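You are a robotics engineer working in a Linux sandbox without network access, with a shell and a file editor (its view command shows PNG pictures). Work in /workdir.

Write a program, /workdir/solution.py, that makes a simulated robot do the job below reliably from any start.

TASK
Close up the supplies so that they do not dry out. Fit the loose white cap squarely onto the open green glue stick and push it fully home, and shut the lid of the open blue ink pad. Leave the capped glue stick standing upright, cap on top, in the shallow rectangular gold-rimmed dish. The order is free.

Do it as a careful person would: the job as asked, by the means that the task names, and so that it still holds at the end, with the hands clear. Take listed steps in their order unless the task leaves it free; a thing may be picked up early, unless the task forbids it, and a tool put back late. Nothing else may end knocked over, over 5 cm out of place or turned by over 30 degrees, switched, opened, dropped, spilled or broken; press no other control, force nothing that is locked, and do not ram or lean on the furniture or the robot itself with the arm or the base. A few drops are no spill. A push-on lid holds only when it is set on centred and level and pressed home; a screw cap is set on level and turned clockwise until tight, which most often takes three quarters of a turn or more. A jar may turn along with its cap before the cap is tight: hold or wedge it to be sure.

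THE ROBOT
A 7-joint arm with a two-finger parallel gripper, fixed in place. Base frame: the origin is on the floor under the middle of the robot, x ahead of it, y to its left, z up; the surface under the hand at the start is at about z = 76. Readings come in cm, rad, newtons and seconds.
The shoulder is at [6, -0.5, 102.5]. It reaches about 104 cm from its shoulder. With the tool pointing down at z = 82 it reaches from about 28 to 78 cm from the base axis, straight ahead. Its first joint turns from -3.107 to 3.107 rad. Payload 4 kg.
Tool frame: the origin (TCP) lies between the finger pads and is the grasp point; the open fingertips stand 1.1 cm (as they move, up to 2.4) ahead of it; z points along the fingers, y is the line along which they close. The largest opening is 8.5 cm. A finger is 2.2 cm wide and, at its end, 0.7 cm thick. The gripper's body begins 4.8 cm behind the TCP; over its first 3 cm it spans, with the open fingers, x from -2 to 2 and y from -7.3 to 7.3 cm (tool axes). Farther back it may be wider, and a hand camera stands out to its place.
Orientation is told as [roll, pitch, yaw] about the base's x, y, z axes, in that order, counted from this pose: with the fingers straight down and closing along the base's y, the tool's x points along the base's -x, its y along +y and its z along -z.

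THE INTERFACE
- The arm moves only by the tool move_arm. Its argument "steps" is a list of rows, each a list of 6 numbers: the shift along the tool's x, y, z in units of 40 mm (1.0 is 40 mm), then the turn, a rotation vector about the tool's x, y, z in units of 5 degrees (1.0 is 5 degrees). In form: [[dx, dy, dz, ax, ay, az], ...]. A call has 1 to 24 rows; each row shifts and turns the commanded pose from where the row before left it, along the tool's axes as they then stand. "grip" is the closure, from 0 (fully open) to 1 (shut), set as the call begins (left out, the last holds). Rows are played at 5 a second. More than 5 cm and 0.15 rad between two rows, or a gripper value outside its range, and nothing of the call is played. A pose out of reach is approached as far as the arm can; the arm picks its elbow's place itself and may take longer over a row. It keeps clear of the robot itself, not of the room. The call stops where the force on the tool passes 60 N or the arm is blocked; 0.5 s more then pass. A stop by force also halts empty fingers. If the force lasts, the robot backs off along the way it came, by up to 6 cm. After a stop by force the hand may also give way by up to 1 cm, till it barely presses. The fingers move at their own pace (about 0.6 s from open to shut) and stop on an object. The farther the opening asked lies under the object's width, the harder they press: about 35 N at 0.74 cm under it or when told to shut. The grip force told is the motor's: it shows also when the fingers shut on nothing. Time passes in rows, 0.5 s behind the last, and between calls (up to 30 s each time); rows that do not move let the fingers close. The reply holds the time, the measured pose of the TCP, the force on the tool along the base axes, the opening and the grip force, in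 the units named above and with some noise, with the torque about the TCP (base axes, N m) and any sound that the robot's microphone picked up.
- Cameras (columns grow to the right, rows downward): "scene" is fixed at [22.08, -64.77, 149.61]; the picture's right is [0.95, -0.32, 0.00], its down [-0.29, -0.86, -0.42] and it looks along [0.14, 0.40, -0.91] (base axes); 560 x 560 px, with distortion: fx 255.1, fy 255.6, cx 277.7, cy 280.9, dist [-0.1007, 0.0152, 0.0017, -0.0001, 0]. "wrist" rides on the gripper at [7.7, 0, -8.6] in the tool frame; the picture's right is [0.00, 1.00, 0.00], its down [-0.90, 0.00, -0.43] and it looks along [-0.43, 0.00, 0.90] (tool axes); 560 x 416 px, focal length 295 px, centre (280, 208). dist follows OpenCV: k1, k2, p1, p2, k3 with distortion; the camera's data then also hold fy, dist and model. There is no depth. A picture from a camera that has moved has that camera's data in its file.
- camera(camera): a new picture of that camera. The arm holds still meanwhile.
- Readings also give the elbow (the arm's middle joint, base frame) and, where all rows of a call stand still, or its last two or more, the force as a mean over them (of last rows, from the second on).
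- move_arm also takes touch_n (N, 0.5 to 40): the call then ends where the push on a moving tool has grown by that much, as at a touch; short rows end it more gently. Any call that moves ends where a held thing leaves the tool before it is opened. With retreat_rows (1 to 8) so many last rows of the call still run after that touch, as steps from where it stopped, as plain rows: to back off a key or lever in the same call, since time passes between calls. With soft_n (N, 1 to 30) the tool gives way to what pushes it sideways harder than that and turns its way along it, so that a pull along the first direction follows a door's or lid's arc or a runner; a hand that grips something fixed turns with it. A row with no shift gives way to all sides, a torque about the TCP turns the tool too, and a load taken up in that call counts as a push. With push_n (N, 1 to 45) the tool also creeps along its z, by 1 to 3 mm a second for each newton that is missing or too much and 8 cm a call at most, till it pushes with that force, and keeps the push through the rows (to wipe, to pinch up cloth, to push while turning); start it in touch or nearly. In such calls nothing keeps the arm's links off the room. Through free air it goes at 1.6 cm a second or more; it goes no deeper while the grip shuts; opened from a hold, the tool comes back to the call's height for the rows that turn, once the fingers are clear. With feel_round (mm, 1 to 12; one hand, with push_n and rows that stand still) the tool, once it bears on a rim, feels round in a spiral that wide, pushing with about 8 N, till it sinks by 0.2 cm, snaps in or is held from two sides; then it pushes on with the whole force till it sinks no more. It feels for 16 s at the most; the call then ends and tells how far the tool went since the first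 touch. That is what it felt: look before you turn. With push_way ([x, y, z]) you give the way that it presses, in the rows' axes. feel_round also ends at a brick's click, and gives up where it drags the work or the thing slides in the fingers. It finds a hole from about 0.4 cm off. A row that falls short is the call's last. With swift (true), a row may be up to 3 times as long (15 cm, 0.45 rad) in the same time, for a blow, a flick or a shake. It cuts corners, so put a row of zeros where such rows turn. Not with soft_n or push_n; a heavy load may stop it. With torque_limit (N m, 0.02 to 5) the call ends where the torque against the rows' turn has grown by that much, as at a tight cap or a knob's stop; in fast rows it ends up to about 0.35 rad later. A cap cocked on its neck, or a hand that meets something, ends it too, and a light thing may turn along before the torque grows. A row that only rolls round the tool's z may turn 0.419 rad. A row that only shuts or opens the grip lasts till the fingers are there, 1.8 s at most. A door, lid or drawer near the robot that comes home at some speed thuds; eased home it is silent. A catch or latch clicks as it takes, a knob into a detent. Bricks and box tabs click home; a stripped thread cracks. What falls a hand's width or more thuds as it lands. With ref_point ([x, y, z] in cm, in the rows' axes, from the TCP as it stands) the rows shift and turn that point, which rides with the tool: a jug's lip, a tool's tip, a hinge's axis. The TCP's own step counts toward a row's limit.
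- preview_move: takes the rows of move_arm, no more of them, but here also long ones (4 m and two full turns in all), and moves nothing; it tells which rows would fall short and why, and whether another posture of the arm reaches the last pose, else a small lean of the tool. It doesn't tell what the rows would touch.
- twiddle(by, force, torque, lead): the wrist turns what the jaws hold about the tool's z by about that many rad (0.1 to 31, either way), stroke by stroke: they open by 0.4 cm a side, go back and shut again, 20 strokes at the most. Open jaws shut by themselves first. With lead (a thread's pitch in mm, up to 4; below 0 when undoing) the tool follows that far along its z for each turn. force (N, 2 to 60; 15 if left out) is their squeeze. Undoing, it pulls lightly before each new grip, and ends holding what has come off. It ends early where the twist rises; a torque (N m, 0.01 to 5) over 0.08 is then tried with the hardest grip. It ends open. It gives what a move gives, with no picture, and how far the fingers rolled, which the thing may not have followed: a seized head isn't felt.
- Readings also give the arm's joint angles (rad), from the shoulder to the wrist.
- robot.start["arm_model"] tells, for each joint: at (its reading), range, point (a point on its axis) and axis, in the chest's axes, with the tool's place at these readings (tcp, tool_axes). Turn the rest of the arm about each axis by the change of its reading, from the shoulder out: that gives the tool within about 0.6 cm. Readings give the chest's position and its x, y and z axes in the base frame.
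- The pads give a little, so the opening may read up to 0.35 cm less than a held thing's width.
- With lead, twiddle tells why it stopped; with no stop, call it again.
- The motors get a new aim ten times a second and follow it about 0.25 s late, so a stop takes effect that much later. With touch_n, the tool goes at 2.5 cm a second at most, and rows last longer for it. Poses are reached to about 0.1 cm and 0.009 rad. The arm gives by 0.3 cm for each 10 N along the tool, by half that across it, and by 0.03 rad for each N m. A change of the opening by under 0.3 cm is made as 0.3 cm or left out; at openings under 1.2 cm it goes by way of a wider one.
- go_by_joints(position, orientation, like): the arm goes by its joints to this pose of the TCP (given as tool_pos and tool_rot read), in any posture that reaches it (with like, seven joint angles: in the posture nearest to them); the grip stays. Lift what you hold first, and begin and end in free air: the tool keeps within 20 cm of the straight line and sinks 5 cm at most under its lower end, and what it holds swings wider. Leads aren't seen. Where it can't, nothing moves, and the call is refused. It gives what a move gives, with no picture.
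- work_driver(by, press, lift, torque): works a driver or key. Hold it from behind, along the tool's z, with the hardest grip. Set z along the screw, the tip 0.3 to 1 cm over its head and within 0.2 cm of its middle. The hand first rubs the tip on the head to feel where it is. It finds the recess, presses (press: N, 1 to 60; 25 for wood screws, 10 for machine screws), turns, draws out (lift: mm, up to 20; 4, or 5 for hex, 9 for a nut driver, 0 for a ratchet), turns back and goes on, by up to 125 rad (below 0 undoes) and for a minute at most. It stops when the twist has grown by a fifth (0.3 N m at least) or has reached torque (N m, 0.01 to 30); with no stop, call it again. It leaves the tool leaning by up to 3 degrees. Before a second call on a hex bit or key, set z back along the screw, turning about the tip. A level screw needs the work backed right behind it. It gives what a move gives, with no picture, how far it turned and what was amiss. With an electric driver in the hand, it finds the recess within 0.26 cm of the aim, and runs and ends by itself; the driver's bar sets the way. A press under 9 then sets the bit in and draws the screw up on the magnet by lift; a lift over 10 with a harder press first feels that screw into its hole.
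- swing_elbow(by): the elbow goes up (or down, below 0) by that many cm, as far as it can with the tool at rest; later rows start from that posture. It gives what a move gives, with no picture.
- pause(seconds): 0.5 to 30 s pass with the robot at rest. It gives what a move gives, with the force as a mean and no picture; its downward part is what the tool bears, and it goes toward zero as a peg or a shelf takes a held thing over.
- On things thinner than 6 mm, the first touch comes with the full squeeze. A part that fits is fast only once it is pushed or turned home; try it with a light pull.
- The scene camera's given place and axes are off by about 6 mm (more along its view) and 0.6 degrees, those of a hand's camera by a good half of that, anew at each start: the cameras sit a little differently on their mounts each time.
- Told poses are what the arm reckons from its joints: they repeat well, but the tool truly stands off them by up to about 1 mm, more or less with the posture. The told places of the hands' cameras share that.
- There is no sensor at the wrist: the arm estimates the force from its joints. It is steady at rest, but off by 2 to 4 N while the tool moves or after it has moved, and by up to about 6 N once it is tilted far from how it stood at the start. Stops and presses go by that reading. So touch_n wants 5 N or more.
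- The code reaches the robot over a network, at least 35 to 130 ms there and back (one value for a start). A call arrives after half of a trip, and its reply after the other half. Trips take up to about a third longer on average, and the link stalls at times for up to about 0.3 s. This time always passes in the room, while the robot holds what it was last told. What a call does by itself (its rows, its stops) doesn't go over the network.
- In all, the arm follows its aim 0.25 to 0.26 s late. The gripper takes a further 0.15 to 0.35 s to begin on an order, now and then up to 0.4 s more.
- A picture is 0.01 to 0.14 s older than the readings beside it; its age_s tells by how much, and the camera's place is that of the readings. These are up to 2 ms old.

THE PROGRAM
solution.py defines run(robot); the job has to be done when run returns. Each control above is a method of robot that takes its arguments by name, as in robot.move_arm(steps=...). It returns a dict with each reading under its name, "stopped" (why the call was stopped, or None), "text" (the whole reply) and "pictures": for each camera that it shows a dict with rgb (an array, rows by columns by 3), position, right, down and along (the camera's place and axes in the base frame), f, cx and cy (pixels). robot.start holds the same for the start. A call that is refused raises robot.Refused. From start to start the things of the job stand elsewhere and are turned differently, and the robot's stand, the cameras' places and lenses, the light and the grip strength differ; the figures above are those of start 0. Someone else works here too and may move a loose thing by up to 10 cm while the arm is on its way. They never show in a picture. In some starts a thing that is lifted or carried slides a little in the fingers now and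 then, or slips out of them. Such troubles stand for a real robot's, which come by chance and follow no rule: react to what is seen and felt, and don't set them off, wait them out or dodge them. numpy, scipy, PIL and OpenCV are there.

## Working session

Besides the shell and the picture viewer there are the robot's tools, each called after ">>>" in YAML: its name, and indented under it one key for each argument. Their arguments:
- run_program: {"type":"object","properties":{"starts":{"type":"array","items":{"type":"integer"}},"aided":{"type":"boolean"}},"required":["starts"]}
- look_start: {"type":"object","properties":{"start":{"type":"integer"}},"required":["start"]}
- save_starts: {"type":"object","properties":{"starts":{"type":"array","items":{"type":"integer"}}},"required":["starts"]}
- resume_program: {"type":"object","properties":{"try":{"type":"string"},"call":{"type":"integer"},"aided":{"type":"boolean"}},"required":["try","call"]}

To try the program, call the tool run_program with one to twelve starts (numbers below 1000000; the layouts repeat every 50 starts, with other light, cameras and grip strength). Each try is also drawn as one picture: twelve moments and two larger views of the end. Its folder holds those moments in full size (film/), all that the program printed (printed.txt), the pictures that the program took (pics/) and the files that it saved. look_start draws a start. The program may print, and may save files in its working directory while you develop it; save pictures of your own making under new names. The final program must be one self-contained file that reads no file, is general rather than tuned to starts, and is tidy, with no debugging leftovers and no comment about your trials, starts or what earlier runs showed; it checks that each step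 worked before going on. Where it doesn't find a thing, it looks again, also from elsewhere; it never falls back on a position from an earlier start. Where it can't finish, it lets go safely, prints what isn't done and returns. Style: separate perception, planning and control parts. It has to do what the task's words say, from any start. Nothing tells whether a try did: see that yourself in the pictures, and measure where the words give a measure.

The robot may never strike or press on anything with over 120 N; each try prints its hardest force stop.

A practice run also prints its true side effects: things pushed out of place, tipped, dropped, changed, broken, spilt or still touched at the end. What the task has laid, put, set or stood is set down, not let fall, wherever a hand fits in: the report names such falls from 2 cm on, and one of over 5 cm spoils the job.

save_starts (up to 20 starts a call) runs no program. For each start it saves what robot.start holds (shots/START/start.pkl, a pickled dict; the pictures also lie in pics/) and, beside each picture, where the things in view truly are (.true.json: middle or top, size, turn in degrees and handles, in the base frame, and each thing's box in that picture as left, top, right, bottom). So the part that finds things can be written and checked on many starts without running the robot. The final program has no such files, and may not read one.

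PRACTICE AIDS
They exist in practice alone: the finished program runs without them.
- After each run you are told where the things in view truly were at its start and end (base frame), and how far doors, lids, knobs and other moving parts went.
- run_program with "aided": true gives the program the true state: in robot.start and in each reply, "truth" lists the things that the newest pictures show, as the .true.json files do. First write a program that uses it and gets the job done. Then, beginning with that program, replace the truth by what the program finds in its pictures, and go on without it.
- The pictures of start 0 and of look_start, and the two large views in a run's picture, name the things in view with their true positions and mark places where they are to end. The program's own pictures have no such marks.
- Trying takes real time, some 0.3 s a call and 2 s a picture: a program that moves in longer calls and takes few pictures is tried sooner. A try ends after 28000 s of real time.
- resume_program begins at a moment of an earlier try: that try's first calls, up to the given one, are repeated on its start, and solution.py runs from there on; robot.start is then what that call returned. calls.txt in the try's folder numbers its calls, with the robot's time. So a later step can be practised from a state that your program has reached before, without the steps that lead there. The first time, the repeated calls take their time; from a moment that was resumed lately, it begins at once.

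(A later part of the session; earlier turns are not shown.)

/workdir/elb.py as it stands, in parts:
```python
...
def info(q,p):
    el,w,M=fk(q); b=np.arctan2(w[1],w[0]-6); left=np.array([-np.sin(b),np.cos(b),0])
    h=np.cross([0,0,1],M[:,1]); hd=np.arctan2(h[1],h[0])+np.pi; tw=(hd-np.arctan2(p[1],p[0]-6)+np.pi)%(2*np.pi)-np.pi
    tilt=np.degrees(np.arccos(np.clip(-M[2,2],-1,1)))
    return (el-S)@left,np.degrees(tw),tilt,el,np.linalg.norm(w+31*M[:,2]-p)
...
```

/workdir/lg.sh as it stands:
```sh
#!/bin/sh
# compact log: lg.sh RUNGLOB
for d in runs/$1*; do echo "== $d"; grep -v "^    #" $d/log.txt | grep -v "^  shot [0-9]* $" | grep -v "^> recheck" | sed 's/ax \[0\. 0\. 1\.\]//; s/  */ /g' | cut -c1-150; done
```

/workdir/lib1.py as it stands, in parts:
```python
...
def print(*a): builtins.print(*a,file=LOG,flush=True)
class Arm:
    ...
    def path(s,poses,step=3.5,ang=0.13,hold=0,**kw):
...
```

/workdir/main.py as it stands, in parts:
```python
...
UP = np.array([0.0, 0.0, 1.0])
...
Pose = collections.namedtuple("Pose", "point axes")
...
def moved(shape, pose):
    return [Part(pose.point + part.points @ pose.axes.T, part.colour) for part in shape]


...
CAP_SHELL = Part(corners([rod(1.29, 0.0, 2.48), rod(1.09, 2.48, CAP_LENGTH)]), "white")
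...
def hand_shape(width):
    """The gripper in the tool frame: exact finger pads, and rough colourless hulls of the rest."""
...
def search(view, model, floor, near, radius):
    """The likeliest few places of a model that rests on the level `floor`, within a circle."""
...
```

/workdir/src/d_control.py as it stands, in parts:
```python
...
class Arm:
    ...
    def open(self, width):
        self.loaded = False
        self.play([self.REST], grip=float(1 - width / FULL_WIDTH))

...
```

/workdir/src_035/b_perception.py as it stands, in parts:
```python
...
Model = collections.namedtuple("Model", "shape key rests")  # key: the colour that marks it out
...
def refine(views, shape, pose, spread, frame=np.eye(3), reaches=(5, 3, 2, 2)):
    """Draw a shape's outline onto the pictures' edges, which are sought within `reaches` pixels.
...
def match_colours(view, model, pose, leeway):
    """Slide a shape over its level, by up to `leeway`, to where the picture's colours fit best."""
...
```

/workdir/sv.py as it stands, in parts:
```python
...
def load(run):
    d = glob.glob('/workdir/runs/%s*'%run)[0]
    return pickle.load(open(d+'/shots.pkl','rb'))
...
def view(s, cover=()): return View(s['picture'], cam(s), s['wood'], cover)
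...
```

>>> resume_program:
  try: "035_start248"
  call: 120
  aided: true

```text
start 248: the program ran to its end; ended at 4455 s after 1439 calls; force stops 0; side effects: glue stick/cap on the floor; glue stick/cap was dropped, not set down; picture: runs/038_start248/film.png
truly, at the start (base frame, cm): glue stick middle [40.2, 22.5, 80.1], turned -53.0 degrees; blue ink pad lid middle [75.0, 16.3, 80.5], turned to 110.1 degrees (shut 0.0, open 150.0); gold-rimmed dish middle [85.7, -35.8, 77.1], turned 180.0 degrees; memories stamp middle [45.0, -18.0, 77.5], turned 175.0 degrees; white chipboard tag middle [44.0, -6.0, 76.1], turned 171.0 degrees; crepe glue eraser middle [33.0, -15.0, 76.5], turned -168.0 degrees; hello stamp middle [55.0, -18.0, 77.5], turned -176.0 degrees; brown chipboard tag middle [54.0, -6.0, 76.1], turned -173.0 degrees; red ink pad lid middle [39.0, -29.9, 77.6], turned to -0.0 degrees (shut 0.0, open 150.0); red ink pad middle [39.0, -30.0, 76.7], turned -180.0 degrees; red marker cap middle [64.5, -2.0, 76.8], turned 166.0 degrees; pencil middle [66.0, -18.0, 76.4], turned -92.0 degrees; red marker middle [65.9, 3.1, 76.8], turned 166.0 degrees
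truly, at the end (base frame, cm): glue stick middle [40.2, 22.5, 80.1], turned -53.0 degrees; blue ink pad lid middle [75.1, 22.2, 77.6], turned to -0.0 degrees (shut 0.0, open 150.0); gold-rimmed dish middle [85.7, -36.0, 77.1], turned -179.0 degrees; blue ink pad middle [75.1, 22.0, 76.7], turned 180.0 degrees; red marker middle [65.9, 3.1, 76.8], turned 166.0 degrees; red marker cap middle [64.5, -2.0, 76.8], turned 166.0 degrees; brown chipboard tag middle [54.0, -6.0, 76.1], turned -173.0 degrees; white chipboard tag middle [44.0, -6.0, 76.1], turned 171.0 degrees; gold button middle [76.1, -2.8, 76.8], turned -146.0 degrees; gold button middle [77.1, -3.5, 77.1], turned -27.0 degrees; gold button middle [78.2, -3.1, 76.8], turned -163.0 degrees; gold button middle [78.1, -3.6, 77.4], turned 7.0 degrees; gold button middle [76.9, -4.6, 76.8], turned -112.0 degrees; gold button middle [79.1, -3.9, 77.1], turned -44.0 degrees; gold button middle [80.2, -3.5, 76.8], turned -180.0 degrees; clear charm box middle [77.2, -6.5, 77.6], turned 168.0 degrees
truly, parts that move: blue ink pad lid turns from 0 (shut) to 150 (open) degrees: 110.1 at the start, -0 to 110.1 on the way, -0 at the end; red ink pad lid turns from 0 (shut) to 150 (open) degrees: -0 at the start, -0 to -0 on the way, -0 at the end; trimmer rail turns from 0 (shut) to 100 (open) degrees: -0 at the start, -0 to -0 on the way, -0 at the end; spray cleaner trigger turns from 0 (shut) to 20 (open) degrees: -0 at the start, -0 to -0 on the way, -0 at the end; bottom left embellishment cabinet drawer slides from 0 (shut) to 125 (open) mm: 0 at the start, 0 to 0 on the way, 0 at the end; daylight lamp switch rocker turns from -7 (shut) to 7 (open) degrees: 7 at the start, 7 to 7 on the way, 7 at the end;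 width stop slides from 0 (shut) to 90 (open) mm: 0 at the start, 0 to 0 on the way, 0 at the end; swing-out ruler turns from 0 (shut) to 90 (open) degrees: 0 at the start, 0 to 0 on the way, 0 at the end
Setback: the cap is no longer where it was.
Setback: there is no clear way to take the fallen cap.
Setback: there is no clear way to take the fallen cap.
Setback: the cap is no longer where it was.
Setback: the cap is no longer where it was.
Setback: there is no clear way to take the fallen cap.
Setback: the fingers did not close on the thing alone.
Setback: the cap is no longer where it was.
Setback: the cap is no longer where it was.
Setback: the fingers did not close on the thing alone.
Setback: the cap is no longer where it was.
Setback: the cap is no longer where it was.
Setback: there is no clear way to take the fallen cap.
Setback: there is no clear way to take the fallen cap.
Setback: there is no clear way to take the fallen cap.
Setback: there is no clear way to take the fallen cap.
Setback: there is no clear way to take the fallen cap.
Setback: there is no clear way to take the fallen cap.
Setback: there is no clear way to take the fallen cap.
Setback: there is no clear way to take the fallen cap.
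Setback: there is no clear way to take the fallen cap.
Not done: the cap is not home; the glue stick does not stand in the dish.
t=4455 calls=1439 pics=341 cpu=1874
```

```bash
cd /workdir; ./lg.sh 038 | head -70; head -60 runs/038*/log.txt | cut -c1-210; python elb.py 038 | head -14; grep -c REFUSED runs/038*/log.txt
```

```text
== runs/038_start248
> survey
 note dish dish q0.71 mid [ 85.82 -35.93 77.95] TRUE [85.7, -35.8, 77.1] tilt 0
 note stick open q0.51 mid [40.32 22.56 80.15] TRUE [40.2, 22.5, 80.1] tilt 0
 note cap cap q0.45 mid [ 42.85 -28.03 77.29] ax [-1. 0.04 0. ] TRUE [40.6, 29.8, 92.3] tilt 39
 note pad shutpad q1.00 mid [75.1 22. 77.82] TRUE [75.1, 22.0, 76.7] tilt 0
> check_lid
 note pad shutpad q0.86 mid [75.08 22.03 77.82] TRUE [75.1, 22.0, 76.7] tilt 0
> locate stick
> examine
 note stick open q0.64 mid [40.2 22.5 80.15] TRUE [40.2, 22.5, 80.1] tilt 0
> locate cap
> examine
 note cap cap q0.41 mid [ 35.18 -27.75 78.11] ax [0. 1. 0.] TRUE [40.6, 29.8, 92.3] tilt 39
> stand_up cap
> pick cap
< recheck None
< pick raised Setback('the cap is no longer where it was')
< stand_up raised Setback('the cap is no longer where it was')
> free_hand
> locate stick
> examine
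 note stick open q0.60 mid [40.24 22.53 80.15] TRUE [40.2, 22.5, 80.1] tilt 0
> locate cap
> examine
 note cap cap q0.46 mid [ 35.12 -32.4 77.92] ax [-1. 0.03 0. ] TRUE [40.6, 29.8, 92.3] tilt 39
> stand_up cap
> shove cap
< stand_up raised Setback('there is no clear way to take the fallen cap')
> free_hand
> locate stick
> examine
 note stick open q0.60 mid [40.23 22.52 80.15] TRUE [40.2, 22.5, 80.1] tilt 0
> locate cap
> examine
 note cap cap q0.35 mid [ 35.28 -32.43 77.29] ax [-1. 0. -0.] TRUE [40.6, 29.8, 92.3] tilt 39
> stand_up cap
> shove cap
< stand_up raised Setback('there is no clear way to take the fallen cap')
> free_hand
> locate stick
> examine
 note stick open q0.60 mid [40.21 22.54 80.15] TRUE [40.2, 22.5, 80.1] tilt 0
> locate cap
> examine
 note cap cap q0.55 mid [ 79.19 -23.77 77.29] ax [ 0.97 -0.22 0. ] TRUE [40.6, 29.8, 92.3] tilt 39
> stand_up cap
> pick cap
< recheck None
< pick raised Setback('the cap is no longer where it was')
< stand_up raised Setback('the cap is no longer where it was')
> free_hand
> locate stick
> examine
 note stick open q0.64 mid [40.22 22.5 80.15] TRUE [40.2, 22.5, 80.1] tilt 0
> locate cap
> examine
 note cap cap q0.44 mid [ 34.97 -32.28 77.35] ax [-0.02 1. 0. ] TRUE [40.6, 29.8, 92.3] tilt 39
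> stand_up cap
> pick cap
< recheck None
< pick raised Setback('the cap is no longer where it was')
< stand_up raised Setback('the cap is no longer where it was')
> free_hand
> locate stick
> examine
 note stick open q0.59 mid [40.24 22.54 80.15] TRUE [40.2, 22.5, 80.1] tilt 0
> locate cap
> examine
 note cap cap q0.33 mid [ 35.29 -32.43 77.29] ax [-1. 0. -0.] TRUE [40.6, 29.8, 92.3] tilt 39
    #1 move n=1 {'grip': 0.0} [39.76, 29.56, 93.6] F [1.4, -1.0, 1.5] w 8.52 0.0 q [1.67, 0.33, 1.02, 2.15, -0.31, 0.37, -0.22] t 266.3  thud 
    #2 move n=4  [39.71, 29.54, 98.02] F [0.9, -0.3, 0.1] w 8.52 0.1 q [1.85, 0.29, 1.18, 2.05, -0.12, 0.55, -0.38] t 267.7  thud, thud 
> survey
    #4 go_b n=0  [42.34, 20.96, 106.01] F [2.3, -0.1, 1.5] w 8.52 0.1 q [0.62, -0.07, 0.1, 2.02, 0.01, 0.67, -0.01] t 271.9   
    #5 move n=2  [42.34, 20.97, 105.98] F [2.4, -0.1, 1.6] w 8.52 0.1 q [0.62, -0.07, 0.1, 2.02, 0.01, 0.67, -0.01] t 272.8   
    #7 move n=3 {'grip': 0.0} [42.43, 21.07, 105.98] F [1.5, 0.0, 1.0] w 8.52 0.1 q [0.62, -0.06, 0.09, 2.01, 0.01, 0.67, -0.01] t 274.1   
    #10 move n=13 {'grip': 0.0} [47.42, -7.27, 106.05] F [0.8, 0.0, 1.6] w 8.52 0.0 q [0.26, -0.08, 0.4, 2.02, 0.07, 0.67, -0.06] t 277.4   
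    #13 move n=14 {'grip': 0.0} [33.14, -32.18, 106.09] F [2.8, 0.0, 0.4] w 8.52 0.1 q [-0.1, -0.11, 0.71, 2.03, 0.15, 0.68, -0.14] t 280.8   
  shot 0 
  shot 1 
  shot 2 
    #16 move n=7  [40.12, -33.95, 112.11] F [-0.8, -0.7, 0.5] w 8.52 0.0 q [-0.09, -0.12, 0.63, 2.0, 0.22, 0.46, -0.2] t 287.4   
    #17 move n=3  [39.9, -33.99, 112.0] F [0.4, -1.7, -0.9] w 8.52 0.1 q [-0.1, -0.13, 0.62, 2.02, 0.24, 0.45, -0.22] t 288.6   
  shot 3 
  note dish dish q0.71 mid [ 85.82 -35.93  77.95] ax [0. 0. 1.] TRUE [85.7, -35.8, 77.1] tilt 0
  note stick open q0.51 mid [40.32 22.56 80.15] ax [0. 0. 1.] TRUE [40.2, 22.5, 80.1] tilt 0
  note cap cap q0.45 mid [ 42.85 -28.03  77.29] ax [-1.    0.04  0.  ] TRUE [40.6, 29.8, 92.3] tilt 39
  note pad shutpad q1.00 mid [75.1  22.   77.82] ax [0. 0. 1.] TRUE [75.1, 22.0, 76.7] tilt 0
> check_lid
    #20 move n=24 {'grip': 0.0} [58.56, 16.86, 94.04] F [1.3, -0.9, 2.3] w 8.52 0.2 q [0.19, 0.38, -0.15, 2.15, -0.36, -0.19, 0.37] t 324.1   
  shot 4 
  note pad shutpad q0.86 mid [75.08 22.03 77.82] ax [0. 0. 1.] TRUE [75.1, 22.0, 76.7] tilt 0
> locate stick
    #23 move n=13  [43.2, 24.6, 103.55] F [0.6, -1.2, 1.3] w 8.52 0.0 q [0.79, 0.48, 0.34, 1.3, -0.13, 1.57, 0.12] t 328.1   
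    #24 move n=3  [43.06, 24.66, 103.66] F [1.4, 0.5, 1.1] w 8.52 0.0 q [0.78, 0.47, 0.33, 1.3, -0.13, 1.56, 0.13] t 329.2   
  shot 5 
> examine
  note stick open q0.64 mid [40.2  22.5  80.15] ax [0. 0. 1.] TRUE [40.2, 22.5, 80.1] tilt 0
> locate cap
    #27 move n=23  [45.85, -29.94, 100.7] F [0.9, 1.3, 1.5] w 8.52 0.0 q [-0.3, 0.68, 0.7, 1.15, -0.37, 1.63, 0.29] t 335.5   
    #28 move n=3  [45.73, -29.89, 100.84] F [1.2, 1.3, 1.2] w 8.52 0.0 q [-0.29, 0.66, 0.7, 1.16, -0.36, 1.61, 0.29] t 336.7   
  shot 6 
    #31 move n=9  [35.99, -22.5, 99.4] F [2.0, -1.7, 0.2] w 8.52 0.1 q [0.14, -0.03, 0.78, 2.13, 0.04, 0.68, -0.05] t 341.6   
  shot 7 
> examine
    #34 move n=7  [31.19, -23.65, 94.41] F [1.5, 0.3, 1.8] w 8.52 0.1 q [0.03, 0.09, 0.85, 2.18, -0.12, 0.69, 0.13] t 347.2   
  shot 8 
    #36 move n=4  [31.15, -23.68, 97.98] F [0.2, 0.0, 0.0] w 8.52 0.1 q [0.07, 0.01, 0.84, 2.11, -0.0, 0.81, 0.01] t 360.0   
    #37 go_b n=0  [39.25, -11.73, 97.97] F [-2.7, -4.5, -2.2] w 8.52 0.0 q [0.37, 0.56, 0.04, 1.91, 0.8, 1.46, -2.57] t 368.2   
    #38 move n=2  [39.25, -11.73, 97.98] F [-2.7, -4.5, -2.3] w 8.52 0.1 q [0.37, 0.56, 0.04, 1.91, 0.8, 1.46, -2.57] t 369.2   
    #39 move n=2  [39.25, -11.73, 97.98] F [-2.7, -4.5, -2.3] w 8.52 0.1 q [0.37, 0.56, 0.04, 1.91, 0.8, 1.46, -2.57] t 370.1   
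    #40 move n=15 {'touch_n': 12.0} [39.18, -11.71, 85.53] F [0.1, -2.7, 0.7] w 8.52 0.0 q [0.38, 0.84, 0.05, 1.96, 0.84, 1.23, -2.82] t 376.0   
  shot 9 
  note cap cap q0.41 mid [ 35.18 -27.75  78.11] ax [0. 1. 0.] TRUE [40.6, 29.8, 92.3] tilt 39
> stand_up cap
> pick cap
    #42 move n=6  [39.19, -11.64, 98.09] F [-1.2, -2.5, -0.8] w 8.52 0.0 q [0.38, 0.56, 0.04, 1.91, 0.8, 1.46, -2.58] t 378.4   
    #43 go_b n=0  [35.19, -23.83, 97.99] F [0.4, -0.6, -0.8] w 8.52 0.0 q [-0.4, 0.13, -0.03, 2.05, 0.52, 0.88, 1.62] t 391.4   
    #44 move n=2  [35.19, -23.82, 98.0] F [0.5, -0.6, -0.8] w 8.52 0.0 q [-0.4, 0.13, -0.03, 2.05, 0.52, 0.88, 1.62] t 392.4   
    #45 move n=2 {'grip': 0.4} [35.19, -23.82, 98.0] F [0.6, -0.6, -0.8] w 5.12 0.0 q [-0.4, 0.13, -0.03, 2.05, 0.52, 0.88, 1.62] t 393.9   
    #46 move n=14 {'touch_n': 12.0} [35.19, -23.86, 86.94] F [1.0, -1.1, 0.1] w 5.12 0.1 q [-0.32, 0.36, 0.06, 2.23, 0.78, 0.53, 1.27] t 399.3   
> recheck cap
  shot 10 
< recheck None
< pick raised Setback('the cap is no longer where it was')
< stand_up raised Setback('the cap is no longer where it was')
> free_hand
    #48 move n=1 {'grip': 0.4} [35.2, -23.86, 86.96] F [0.9, -1.1, 0.1] w 5.12 0.0 q [-0.32, 0.36, 0.06, 2.23, 0.78, 0.53, 1.27] t 400.3   
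    #49 move n=5  [35.17, -22.26, 90.64] F [0.5, -1.8, -2.2] w 5.12 0.0 q [-0.32, 0.26, 0.0, 2.19, 0.68, 0.66, 1.36] t 401.9   
> locate stick
889 fk err [0.35281441 1.17305487]
0 5 730 [0.  0.7 3.6 7.3]
5 15 2 [2.3 2.4 2.4 2.4]
35 45 15 [22.  23.9 24.  24. ]
after joints [0.2 0.6 0.7 0.8]
all [ 0.3  3.3 11.4 24.5]
('038_start248', 667, 'move', '> pick cap') [ 0.  7. 50.] [ 7.  7. 50.] [-0.16  0.83  0.36  1.82 -2.41  0.5   2.4 ]
('038_start248', 27, 'move', '> locate cap') [4. 0. 9.] [ 9.  0. 11.] [-0.3   0.68  0.7   1.15 -0.37  1.63  0.29]
('038_start248', 56, 'move', '> locate cap') [-0. -1. 10.] [-5. -0. 21.] [-0.19 -0.21  0.46  2.23  0.19  0.75 -0.22]
('038_start248', 1187, 'move', '> locate cap') [ 0.  0. 45.] [ 4. -0. 44.] [ 0.04 -0.27 -0.28  2.12 -0.28  0.52  0.28]
('038_start248', 1077, 'move', '> locate cap') [ 0.  0. 45.] [ 4. -0. 45.] [ 0.06 -0.27 -0.27  2.12 -0.27  0.51  0.27]
('038_start248', 1422, 'move', '> locate cap') [ 0. -0. 45.] [ 4.  0. 45.] [ 0.06 -0.27 -0.26  2.13 -0.29  0.5   0.3 ]
('038_start248', 1328, 'move', '> locate cap') [ 0.  0. 45.] [ 4.  0. 44.] [ 0.06 -0.26 -0.27  2.12 -0.28  0.52  0.28]
('038_start248', 1257, 'move', '> locate cap') [ 0. -0. 45.] [ 4. -1. 45.] [ 0.06 -0.27 -0.26  2.13 -0.26  0.5   0.26]
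0
```

```bash
cd /workdir; python - <<'E'
import cv2,numpy as np
ims=[cv2.imread('runs/035_start248/pics/%03d_wrist.png'%n) for n in (136,138,148,151)]
cv2.imwrite('v/a.png',np.vstack([np.hstack(ims[:2]),np.hstack(ims[2:])]))
E
grep -h "note cap" runs/0[23]*/log.txt | python -c "
import sys,re,numpy as np
T=[];Fa=[]
for l in sys.stdin:
    m=re.search(r'q([\d.]+) mid \[(.*?)\] ax \[(.*?)\] TRUE (\[.*?\])',l)
    if not m: continue
    q=float(m.group(1)); p=np.array(m.group(2).split(),float); a=np.array(m.group(3).split(),float); t=np.array(eval(m.group(4)))
    (T if np.linalg.norm((p-t)[:2])<2 else Fa).append((q,p[2],a[2]))
for n,X in (('true',T),('false',Fa)):
    X=np.array(X)
    for k,s in (('lying',abs(X[:,2])<.9),('up',X[:,2]>.9),('down',X[:,2]<-.9)):
        if s.any(): print(n,k,s.sum(),np.percentile(X[s,0],[0,5,25,50,75,100]).round(2),np.percentile(X[s,1],[0,5,50,95,100]).round(2))
"
python - <<'E'
import re,sys
sys.path.insert(0,'/workdir')
from elb import *
prev=None;n=0
for l in open('/workdir/runs/038_start248/log.txt'):
    m=re.match(r"\s+#(\d+) (\w+) n=(\d+).*?(\[[^\]]*\]) F .* q (\[[^\]]*\])",l)
    if m:
        q=np.array(eval(m.group(5))); p=np.array(eval(m.group(4))); i=info(q,p)
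        if prev is not None and abs(i[0])-abs(prev[0][0])>10 and n<5: n+=1; print(m.group(1),m.group(3),np.round(prev[0][:3]),prev[1],prev[2],'->',np.round(i[:3]),p,q,i[3].round())
        prev=(i,p,q)
E
```

```text
true lying 33 [0.38 0.48 0.64 0.78 0.87 1.  ] [77.05 77.05 77.29 77.29 77.29]
true up 157 [0.59 0.64 0.85 0.89 0.92 1.  ] [77.35 77.35 77.35 77.35 77.35]
true down 9 [0.41 0.42 0.62 0.7  0.93 1.  ] [77.35 77.35 77.35 77.35 77.35]
false lying 29 [0.26 0.29 0.42 0.46 0.54 0.78] [77.29 77.29 77.39 78.32 78.48]
1034 14 [-0. -0. 13.] [65.74 18.03 94.46] [ 0.29  0.67 -0.01  1.24  0.01  1.01 -0.01] -> [ 24. -39.  60.] [55.33 23.55 88.96] [ 1.62  1.04  1.12  2.13 -0.84 -0.11 -0.41] [  4.  36. 124.]
1106 14 [-0. -0. 12.] [65.81 18.11 94.41] [ 0.28  0.68 -0.02  1.23  0.02  1.02 -0.01] -> [ 24. -39.  60.] [55.32 23.66 88.99] [ 1.62  1.04  1.12  2.12 -0.86 -0.11 -0.39] [  4.  36. 124.]
1124 14 [-0. -0. 12.] [66.3  18.31 94.61] [ 0.29  0.69 -0.01  1.21  0.02  1.03 -0.01] -> [ 24. -39.  60.] [55.34 23.57 89.18] [ 1.64  1.05  1.15  2.12 -0.76 -0.09 -0.5 ] [  3.  36. 123.]
1143 14 [-0. -0. 12.] [65.88 18.26 94.51] [ 0.29  0.68 -0.02  1.23  0.02  1.02 -0.02] -> [ 24. -40.  60.] [55.32 23.72 89.05] [ 1.63  1.05  1.15  2.12 -0.76 -0.08 -0.5 ] [  4.  36. 123.]
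1211 14 [ 1. -0. 12.] [66.36 18.22 94.51] [ 0.31  0.69  0.05  1.2  -0.04  1.04  0.03] -> [ 23. -39.  60.] [55.34 23.62 89.05] [ 1.61  1.02  1.1   2.12 -1.03 -0.13 -0.22] [  5.  36. 125.]
```

View /workdir/v/a.png

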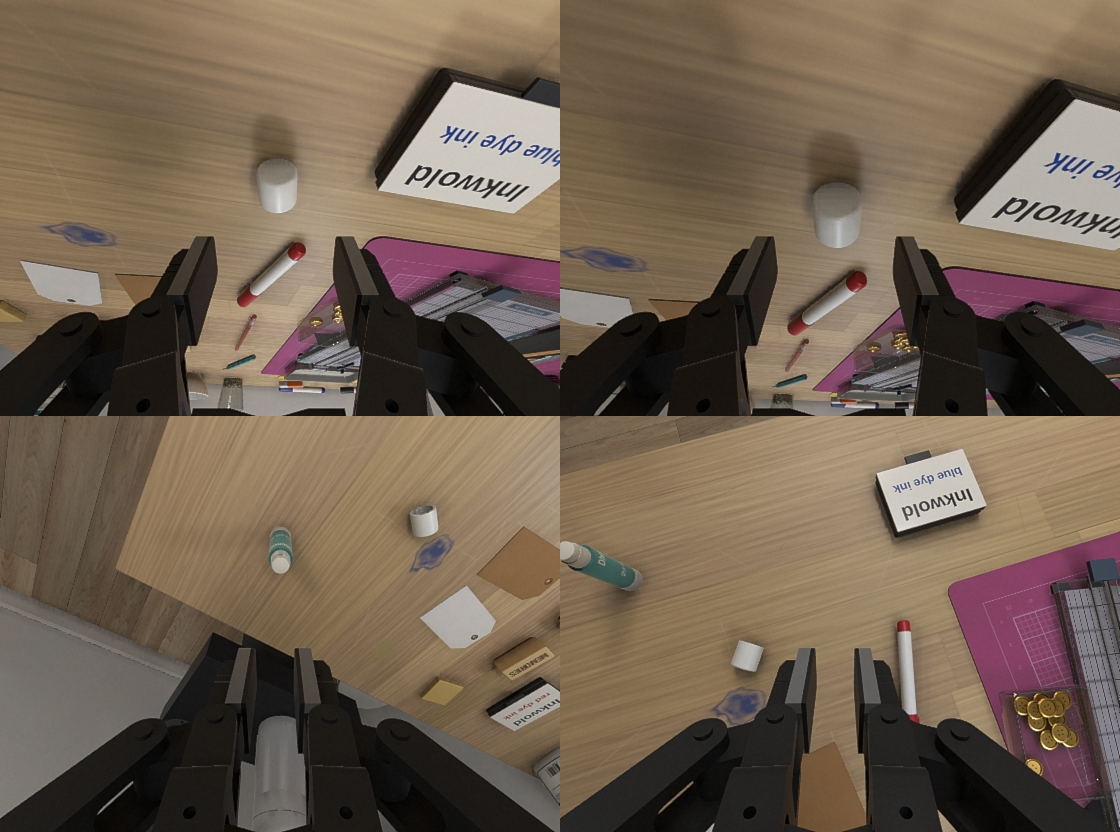

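```bash
cd /workdir; python - <<'E'
import glob,re,numpy as np
out={'T':[], 'F':[]}
for f in sorted(glob.glob('runs/0[23]*/log.txt')):
    if int(f[5:8])<24: continue
    st=''
    for l in open(f):
        if l.startswith('>'): st=l.split()[1]
        m=re.search(r'note cap cap q([\d.]+) mid \[(.*?)\] ax \[(.*?)\] TRUE (\[.*?\])',l)
        if m and st=='examine':
            q=float(m.group(1)); p=np.array(m.group(2).split(),float); a=np.array(m.group(3).split(),float); t=np.array(eval(m.group(4)))
            k='T' if np.linalg.norm((p-t)[:2])<2 else 'F'
            if k=='F' or a[2]<.9 or q<.75: out[k].append((q,f[5:-8],p.round(1).tolist(),round(a[2],1)))
for k in out:
    print(k)
    for r in sorted(out[k]): print(' ',*r)
E
grep -n "^def triangulate" -A75 src/b_perception.py
```

```text
T
  0.74 031_start204 [48.4, 25.6, 77.3] 0.0
  0.92 031_start204 [63.9, 16.1, 77.3] 0.0
  0.92 031_start204 [64.4, 15.8, 77.3] 0.0
  0.93 031_start204 [67.8, 17.0, 77.4] -1.0
  1.0 031_start204 [39.8, 11.6, 77.4] -1.0
F
  0.33 038_start248 [35.3, -32.4, 77.3] -0.0
  0.35 038_start248 [35.3, -32.4, 77.3] -0.0
  0.41 038_start248 [35.2, -27.8, 78.1] 0.0
  0.43 038_start248 [80.0, -24.0, 77.3] -0.0
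  0.44 038_start248 [35.0, -32.3, 77.4] 0.0
  0.44 038_start248 [35.0, -32.3, 77.4] 0.0
  0.45 038_start248 [35.0, -32.3, 77.4] 0.0
  0.46 038_start248 [35.1, -32.4, 77.9] 0.0
  0.48 038_start248 [71.5, 19.8, 78.5] 0.0
  0.49 038_start248 [80.0, -24.0, 77.3] -0.0
  0.53 038_start248 [71.2, 19.5, 77.3] -0.0
  0.53 038_start248 [71.4, 19.7, 78.1] 0.0
  0.53 038_start248 [71.5, 19.8, 78.4] 0.0
  0.54 038_start248 [71.1, 19.5, 77.4] -0.0
  0.54 038_start248 [71.2, 19.5, 77.3] -0.0
  0.54 038_start248 [71.2, 19.5, 77.4] -0.0
  0.55 038_start248 [79.2, -23.8, 77.3] 0.0
  0.56 038_start248 [71.4, 19.6, 78.0] 0.0
  0.56 038_start248 [71.4, 19.6, 78.1] 0.0
  0.63 038_start248 [79.3, -23.8, 78.0] 0.0
  0.67 038_start248 [78.9, -23.7, 77.7] -0.0
  0.78 038_start248 [79.4, -23.9, 77.3] -0.0
285:def triangulate(views, thing):
286-    """How a thing rests, from several sides: it may lie on or lean against something else."""
287-    centre = middle(thing.shape, Pose(np.zeros(3), np.eye(3)))
288-    shape = moved(thing.shape, Pose(-centre, np.eye(3)))
289-    frame = level_frame(thing.axis)
290-    ray = views[0].camera.point - thing.middle
291-    fits = []
292-    for height in (0.0, 0.4, 1.2, 2.0, 2.8):
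293-        pitch = 0.2 if height and thing.shape is not CAP else 0.0
294-        if thing.shape is CAP:
295-            ways = [rest.axes for model in MODELS["cap"] for rest in model.rests]
296-        else:
297-            ways = [turn(lean * frame[:, 1]) @ thing.pose.axes for lean in {0.0, -1.5 * pitch, 1.5 * pitch}]
298-        fits += [refine(views, shape, Pose(thing.middle + height * ray / ray[2], axes),
299-                        [1.0, 1.0, min(height, 0.5), 0.0, pitch, 0.2], frame, (8, 5, 3, 2, 2))
300-                 for axes in ways]
301-        if best_of(fits).quality > 0.8:
302-            break
303-    best = best_of(fits)
304-    return Thing(thing.shape, compose(best.pose, Pose(-centre, np.eye(3))), best.quality)
305-
306-
307-def ends_checked(views, stick):
308-    """The lying stick, open or capped and either way round, whichever its outline shows."""
309-    poses = stick.pose, reversed_pose(stick.pose, KNOB_LENGTH + CAP_SEAT)
310-    spread = [0.3, 0.1, 0.1, 0.0, 0.0, 0.01]
311-    return best_of(refine(views, shape, pose, spread, level_frame(stick.axis), (3, 2, 2))
312-                   for shape in (OPEN_STICK, CAPPED_STICK) for pose in poses)
313-
314-
315-def mouth_checked(view, cap):
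316-    """The cap, turned end for end if need be: its open end shows dimmer than the rim round it."""
317-    sight = view.camera.point - cap.middle
318-    facing = sight @ cap.axis / np.linalg.norm(sight)
319-    end = cap.pose.point + CAP_LENGTH * (facing > 0) * cap.axis
320-    across = np.cross(cap.axis, sight + 1e-6)
321-    across /= np.linalg.norm(across)
322-
323-    def light(radius, angles):
324-        ring = np.outer(np.cos(angles), across) + np.outer(np.sin(angles), np.cross(across, cap.axis))
325-        return np.median(sample(view.tones, view.project(end + radius * ring))[:, 0])
326-
327-    sides = grid((0.0, np.pi), np.linspace(-0.5, 0.5, 7)).sum(axis=1)
328-    hollow = light(0.5, np.arange(16) * np.pi / 8) < 0.85 * light(1.14, sides)
329-    if abs(facing) < 0.25 or hollow == (facing < 0):
330-        return cap
331-    return cap._replace(pose=reversed_pose(cap.pose, CAP_LENGTH))
332-
333-
334-def refit(view, name, known, leeway):
335-    """A known thing measured anew; None if it does not show within `leeway` of its place."""
336-    model = min((model for model in MODELS[name] if model.shape is known.shape),
337-                key=lambda model: abs(model.rests[0].axes[2, 2] - known.axis[2]))
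338-    thing = fit(view, model, known.pose, leeway)
339-    there = thing.quality > FAINT * LEAST_QUALITY[name] and apart(thing.middle, known.middle) < leeway
340-    return thing if there else None
341-
342-
343-def overlaps(view, thing, other):
344-    """Whether the middle of a thing lies within another thing's outline in the picture."""
345-    owner, _ = view.paint(other.parts)
346-    return sample(owner + 1, view.project(thing.middle[None]), cv2.INTER_NEAREST)[0] > 0
347-
348-
349-def find_mount(pictures, told, wood, width):
350-    """The camera's true pose in the tool frame, from where the finger pads show; else None."""
351-    spread = [0.4, 0.4, 0.6, 0.001, 0.001, 0.005]
352-    hand = best_of(
353-        refine([view], hand_shape(width), Pose(depth * told.axes[:, 2], np.eye(3)), spread,
354-               told.axes, (24, 12, 6, 3, 2, 2))
355-        for view in (View(picture, told, wood) for picture in pictures)
356-        for depth in (0.0, -0.7, 0.7))
357-    return compose(inverse(hand.pose), told) if hand.quality > 0.7 else None
358-
359-
360-def fit_in_hand(view, tool, held, earlier_up):
```

```bash
cd /workdir; export OMP_NUM_THREADS=1; cat sv.py | head -30; grep -n "^def refine" -A62 src/b_perception.py | head -120; ls runs/*/shots.pkl | wc -l; grep -c "note cap cap.*ax \[[^]]* -\?0\. *\]" runs/*/log.txt | grep -v ":0"
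```

```text
import sys, pickle, glob, numpy as np, cv2
sys.path.insert(0,'/workdir')
from main import *
def load(run):
    d = glob.glob('/workdir/runs/%s*'%run)[0]
    return pickle.load(open(d+'/shots.pkl','rb'))
def cam(s): return compose(Pose(*s['tool']), Pose(*s['mount']))
def view(s, cover=()): return View(s['picture'], cam(s), s['wood'], cover)
def draw(img, v, parts, org, sc, col):
    for p in parts:
        px = (v.project(p.points)+0.5-org)*sc
        h = cv2.convexHull(np.float32(px))
        cv2.polylines(img, [np.int32(h*16)], True, col, 1, cv2.LINE_AA, 4)
def crop(s, centre, half=70, sc=3, things=()):
    v = view(s); c = np.int32(v.project(np.array(centre))); org = c-half
    im = cv2.warpAffine(s['picture']['rgb'], np.float32([[1,0,-org[0]],[0,1,-org[1]]]), (2*half,2*half))
    im = cv2.resize(im, None, fx=sc, fy=sc, interpolation=cv2.INTER_CUBIC)
    for parts, col in things: draw(im, v, parts, org, sc, col)
    return im
def sheet(ims, cols, out):
    h = max(i.shape[0] for i in ims); w = max(i.shape[1] for i in ims)
    S = np.zeros((h*((len(ims)+cols-1)//cols), w*cols, 3), np.uint8)
    for k,i in enumerate(ims): S[k//cols*h:k//cols*h+i.shape[0], k%cols*w:k%cols*w+i.shape[1]] = i
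    cv2.imwrite('/workdir/v/'+out, S[...,::-1])
174:def refine(views, shape, pose, spread, frame=np.eye(3), reaches=(5, 3, 2, 2)):
175-    """Draw a shape's outline onto the pictures' edges, which are sought within `reaches` pixels.
176-
177-    `spread` tells how unsure the pose is along and about the axes of `frame`; 0 holds it fixed.
178-    The result's quality is the share of the outline that lies on an edge.
179-    """
180-    free = np.flatnonzero(spread)
181-
182-    def posed(values):
183-        change = np.zeros(6)
184-        change[free] = values * np.asarray(spread)[free]
185-        return Pose(pose.point + frame @ change[:3], turn(frame @ change[3:]) @ pose.axes)
186-
187-    def misses(values):
188-        trial = posed(values)
189-        return np.concatenate([
190-            np.sum((view.project(trial.point + local @ trial.axes.T) - edges) * normals, axis=1)
191-            for view, local, edges, normals in matches])
192-
193-    def cost(values):
194-        gaps = misses(values) / (0.3 * reach)
195-        return np.append(np.sign(gaps) * np.sqrt(weights * np.log1p(gaps ** 2)), 1.5 * values)
196-
197-    best = np.zeros(len(free))
198-    for reach in reaches:
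199-        now, matches, weights = posed(best), [], []
200-        for view in views:
201-            points, normals = outline_points(view, moved(shape, now))
202-            if len(points) < 10:
203-                return Thing(shape, now, 0.0)
204-            offsets, clearness = nearest_edges(view, view.project(points), normals, reach)
205-            edges = view.project(points) + offsets[:, None] * normals
206-            matches.append((view, (points - now.point) @ now.axes, edges, normals))
207-            weights = np.append(weights, clearness)
208-        best = least_squares(cost, best, max_nfev=12).x
209-    return Thing(shape, posed(best), np.mean(weights * (abs(misses(best)) < 1.0)))
210-
211-
212-def match_colours(view, model, pose, leeway):
213-    """Slide a shape over its level, by up to `leeway`, to where the picture's colours fit best."""
214-    parts, centre = moved(model.shape, pose), middle(model.shape, pose)
215-    pixels = view.project(corners(parts))
216-    level = int(np.log2(np.clip(np.ptp(pixels, axis=0).min() / 20, 1, 8)))
217-    scale = 2 ** level
218-    extent = np.ptp(pixels, axis=0) / scale
219-    if extent.max() > 200:
220-        return Thing(model.shape, pose, 0.0)
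221-    window = int(np.ceil(leeway * view.focal / np.linalg.norm(centre - view.camera.point) / scale))
222-    rim = int(max(2, round(0.12 * extent.min())))
223-    origin = np.floor(pixels.min(axis=0) / scale).astype(int) - rim - 1
224-    size = np.ceil(extent).astype(int) + 2 * rim + 3
225-    owner, _ = view.paint(parts, origin, tuple(size[::-1]), scale)
226-    cut = np.float32([[1, 0, window - origin[0]], [0, 1, window - origin[1]]])
227-    scores = weights = 0.0
228-    for colour in {part.colour for part in parts}:
229-        inside = np.float32([part.colour == colour for part in parts] + [False])[owner]
230-        kernel, weight = inside / max(inside.sum(), 40), min(inside.sum() / 40, 1.0)
231-        if colour == model.key:
232-            brush = cv2.getStructuringElement(cv2.MORPH_ELLIPSE, (2 * rim + 1, 2 * rim + 1))
233-            around = cv2.dilate(inside, brush) - inside
234-            kernel, weight = 2 * (kernel - around / max(around.sum(), 40)), 2.0
235-        patch = cv2.warpAffine(view.pyramids[colour][level], cut, tuple(size + 2 * window),
236-                               borderValue=UNKNOWN)
59
runs/013_start3/log.txt:6
runs/016_start10/log.txt:1
runs/017_start144/log.txt:2
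runs/020_start12/log.txt:9
runs/020_start37/log.txt:3
runs/020_start41/log.txt:6
runs/021_start21/log.txt:6
runs/024_start16/log.txt:1
runs/031_start204/log.txt:9
runs/037_start123441/log.txt:1
runs/038_start248/log.txt:27
```

```bash
cd /workdir; export OMP_NUM_THREADS=1; sed -n 236,284p src/b_perception.py; cat > dec.py <<'E'
from sv import *
import re
rows=[]; ims=[]
for f in sorted(glob.glob('runs/0[123]*/log.txt')):
    if int(f[5:8])<13: continue
    S=None; st=''; last=None; shots=[]
    for l in open(f):
        if l.startswith('>'):
            st=l.split()[1]
            if st=='examine': shots=[last]
        m=re.match(r'  shot (\d+)',l)
        if m: last=int(m.group(1)); shots.append(last)
        m=re.search(r'note cap cap q([\d.]+) mid \[(.*?)\] ax \[(.*?)\] TRUE (\[.*?\])',l)
        if m and st=='examine' and len(shots)>1:
            p=np.array(m.group(2).split(),float); a=np.array(m.group(3).split(),float); t=np.array(eval(m.group(4)))
            k='T' if np.linalg.norm((p-t)[:2])<2 else 'F'
            if k=='T' and a[2]>.9 and sum(r[0]=='T' and r[1]>.9 for r in rows)>5: continue
            S=S or pickle.load(open(f[:-7]+'shots.pkl','rb'))
            V=[view(S[i],moved(hand_shape(S[i]['width']),Pose(*S[i]['tool']))) for i in shots]
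            a/=np.linalg.norm(a); x=np.cross(UP,a) if abs(a[2])<.5 else np.array([1.,0,0]); R=np.column_stack([x,np.cross(a,x),a])
            th=refine(V,[CAP_SHELL],Pose(p-1.35*a,R),[.3,.3,.2,0,0,.1],reaches=(5,3,2,2))
            cs=[match_colours(v,Model([CAP_SHELL],'white',[]),th.pose,0.15).quality for v in V]
            rows.append((k,a[2])); print(k,f[5:-8],p.round(1),round(a[2]),'final',m.group(1),'joint %.2f'%th.quality,np.round(cs,2),flush=True)
E
timeout 550 python -u dec.py | sort
```

```text
                               borderValue=UNKNOWN)
        scores, weights = scores + cv2.matchTemplate(patch, kernel, cv2.TM_CCORR), weights + weight
    _, score, _, place = cv2.minMaxLoc(scores / weights)
    found = view.on_level(view.project(centre) + (np.array(place) - window) * scale, centre[2])
    return Thing(model.shape, Pose(pose.point + found - centre, pose.axes), score)


def fit(view, model, pose, leeway):
    """Fit a model near a pose, first by its colours and then by its edges."""
    spread = [1.0, 1.0, 0.0, 0.0, 0.0, 0.2 if len(model.rests) > 1 else 0.0]
    rough = match_colours(view, model, pose, leeway)
    fine = refine([view], model.shape, rough.pose, spread, reaches=(8, 5, 3, 2, 2))
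    return fine._replace(quality=fine.quality * match_colours(view, model, fine.pose, 0.05).quality)


def best_of(things):
    return max(things, key=lambda thing: thing.quality, default=None)


def search(view, model, floor, near, radius):
    """The likeliest few places of a model that rests on the level `floor`, within a circle."""
    extent = np.ptp(corners(model.shape), axis=0).max()
    cell = max(2.5, extent / 3)
    marked = np.argwhere(cv2.blur(view.colours[model.key], (5, 5))[::2, ::2] > 0.5)[:, ::-1] * 2.0
    spots = view.on_level(marked, floor + middle(model.shape, model.rests[0])[2])
    spots = spots[apart(spots, near) < radius]
    guesses = []
    for spot in np.unique(np.round(spots[:, :2] / cell), axis=0) * cell:
        poses = [Pose(np.append(spot - middle(model.shape, rest)[:2], floor) + rest.point, rest.axes)
                 for rest in model.rests]
        guesses.append(best_of(match_colours(view, model, pose, 0.7 * cell) for pose in poses))
    found = []
    for guess in sorted(guesses, key=lambda guess: -guess.quality):
        distinct = all(apart(guess.middle, other.middle) > extent / 2 for other in found)
        if guess.quality > 0.25 and distinct and len(found) < 4:
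            found.append(fit(view, model, guess.pose, 1.0))
    return found


def level_frame(axis):
    along = direction(angle_of(axis))
    return np.column_stack([along, np.cross(UP, along), UP])


def reversed_pose(pose, length):
    """A pose turned end for end within the first `length` along its z."""
    return compose(pose, Pose(length * UP, turn([0.0, np.pi, 0.0])))


F 038_start248 [ 35.  -32.3  77.4] 0 final 0.44 joint 0.50 [0.46 0.47 0.46]
F 038_start248 [ 35.  -32.3  77.4] 0 final 0.44 joint 0.51 [0.45 0.47 0.44]
F 038_start248 [ 35.  -32.3  77.4] 0 final 0.45 joint 0.51 [0.44 0.46 0.43]
F 038_start248 [ 35.1 -32.4  77.9] 0 final 0.46 joint 0.64 [0.42 0.43 0.3 ]
F 038_start248 [ 35.2 -27.8  78.1] 0 final 0.41 joint 0.58 [0.49 0.45 0.4 ]
F 038_start248 [ 35.3 -32.4  77.3] 0 final 0.33 joint 0.56 [0.43 0.47 0.29]
F 038_start248 [ 35.3 -32.4  77.3] 0 final 0.35 joint 0.53 [0.41 0.45 0.31]
F 038_start248 [ 78.9 -23.7  77.7] 0 final 0.67 joint 0.78 [0.41 0.42 0.24]
F 038_start248 [ 79.2 -23.8  77.3] 0 final 0.55 joint 0.78 [0.42 0.42 0.24]
F 038_start248 [ 79.3 -23.8  78. ] 0 final 0.63 joint 0.74 [0.41 0.39 0.3 ]
F 038_start248 [ 79.4 -23.9  77.3] 0 final 0.78 joint 0.71 [0.43 0.43 0.24]
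F 038_start248 [ 80.  -24.   77.3] 0 final 0.43 joint 0.73 [0.35 0.38 0.14]
F 038_start248 [ 80.  -24.   77.3] 0 final 0.49 joint 0.69 [0.33 0.38 0.14]
F 038_start248 [71.1 19.5 77.4] 0 final 0.54 joint 0.58 [0.36 0.47 0.31]
F 038_start248 [71.2 19.5 77.3] 0 final 0.53 joint 0.54 [0.35 0.46 0.29]
F 038_start248 [71.2 19.5 77.3] 0 final 0.54 joint 0.54 [0.34 0.46 0.26]
F 038_start248 [71.2 19.5 77.4] 0 final 0.54 joint 0.54 [0.36 0.46 0.28]
F 038_start248 [71.4 19.6 78. ] 0 final 0.56 joint 0.63 [0.43 0.46 0.42]
F 038_start248 [71.4 19.6 78.1] 0 final 0.56 joint 0.65 [0.43 0.48 0.41]
F 038_start248 [71.4 19.7 78.1] 0 final 0.53 joint 0.70 [0.43 0.47 0.41]
F 038_start248 [71.5 19.8 78.4] 0 final 0.53 joint 0.59 [0.44 0.47 0.42]
F 038_start248 [71.5 19.8 78.5] 0 final 0.48 joint 0.59 [0.44 0.46 0.41]
T 020_start12 [47.2  7.2 77.3] 0 final 0.71 joint 0.87 [0.84 0.7  0.6 ]
T 020_start12 [61.  17.9 77.4] 1 final 0.93 joint 0.93 [0.8  0.89]
T 020_start12 [61.2  7.2 77.3] 0 final 0.78 joint 0.90 [0.89 0.91 0.7 ]
T 020_start12 [63.8 17.8 77.4] 1 final 0.91 joint 0.92 [0.81 0.86]
T 020_start12 [64.  15.9 77.3] 0 final 0.96 joint 0.92 [0.9  0.94 0.92]
T 020_start13 [60.9 17.9 77.4] 1 final 0.98 joint 0.98 [0.89 0.84]
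T 020_start23 [ 47.9 -16.8  77.4] 1 final 1.00 joint 1.00 [0.9  0.84]
T 020_start23 [ 55.9 -30.4  77.4] 1 final 0.93 joint 0.93 [0.71 0.9 ]
T 020_start26 [61.  18.  77.4] 1 final 0.94 joint 0.94 [0.85 0.94]
T 020_start37 [ 45.3 -29.4  77.3] 0 final 1.00 joint 1.00 [0.94 0.91 0.94]
T 020_start41 [ 55.  -38.7  77.4] -1 final 0.94 joint 0.66 [0.53 0.55]
T 020_start41 [ 59.3 -32.4  77. ] 0 final 0.78 joint 0.84 [0.73 0.87 0.74]
T 020_start41 [ 60.3 -28.1  77.3] 0 final 0.80 joint 0.87 [0.71 0.88 0.74]
T 021_start21 [ 33.1 -21.2  77.3] 0 final 1.00 joint 1.00 [0.92 0.94 0.95]
T 021_start21 [ 57.4 -41.1  77.3] 0 final 0.56 joint 0.73 [0.85 0.92 0.53]
T 031_start204 [39.8 11.6 77.4] -1 final 1.00 joint 1.00 [0.71 0.51]
T 031_start204 [48.4 25.6 77.3] 0 final 0.74 joint 0.90 [0.91 0.82 0.6 ]
T 031_start204 [63.9 16.1 77.3] 0 final 0.92 joint 0.91 [0.85 0.9  0.9 ]
T 031_start204 [64.4 15.8 77.3] 0 final 0.92 joint 0.91 [0.86 0.97 0.91]
T 031_start204 [67.8 17.  77.4] -1 final 0.93 joint 0.87 [0.41 0.62]
```

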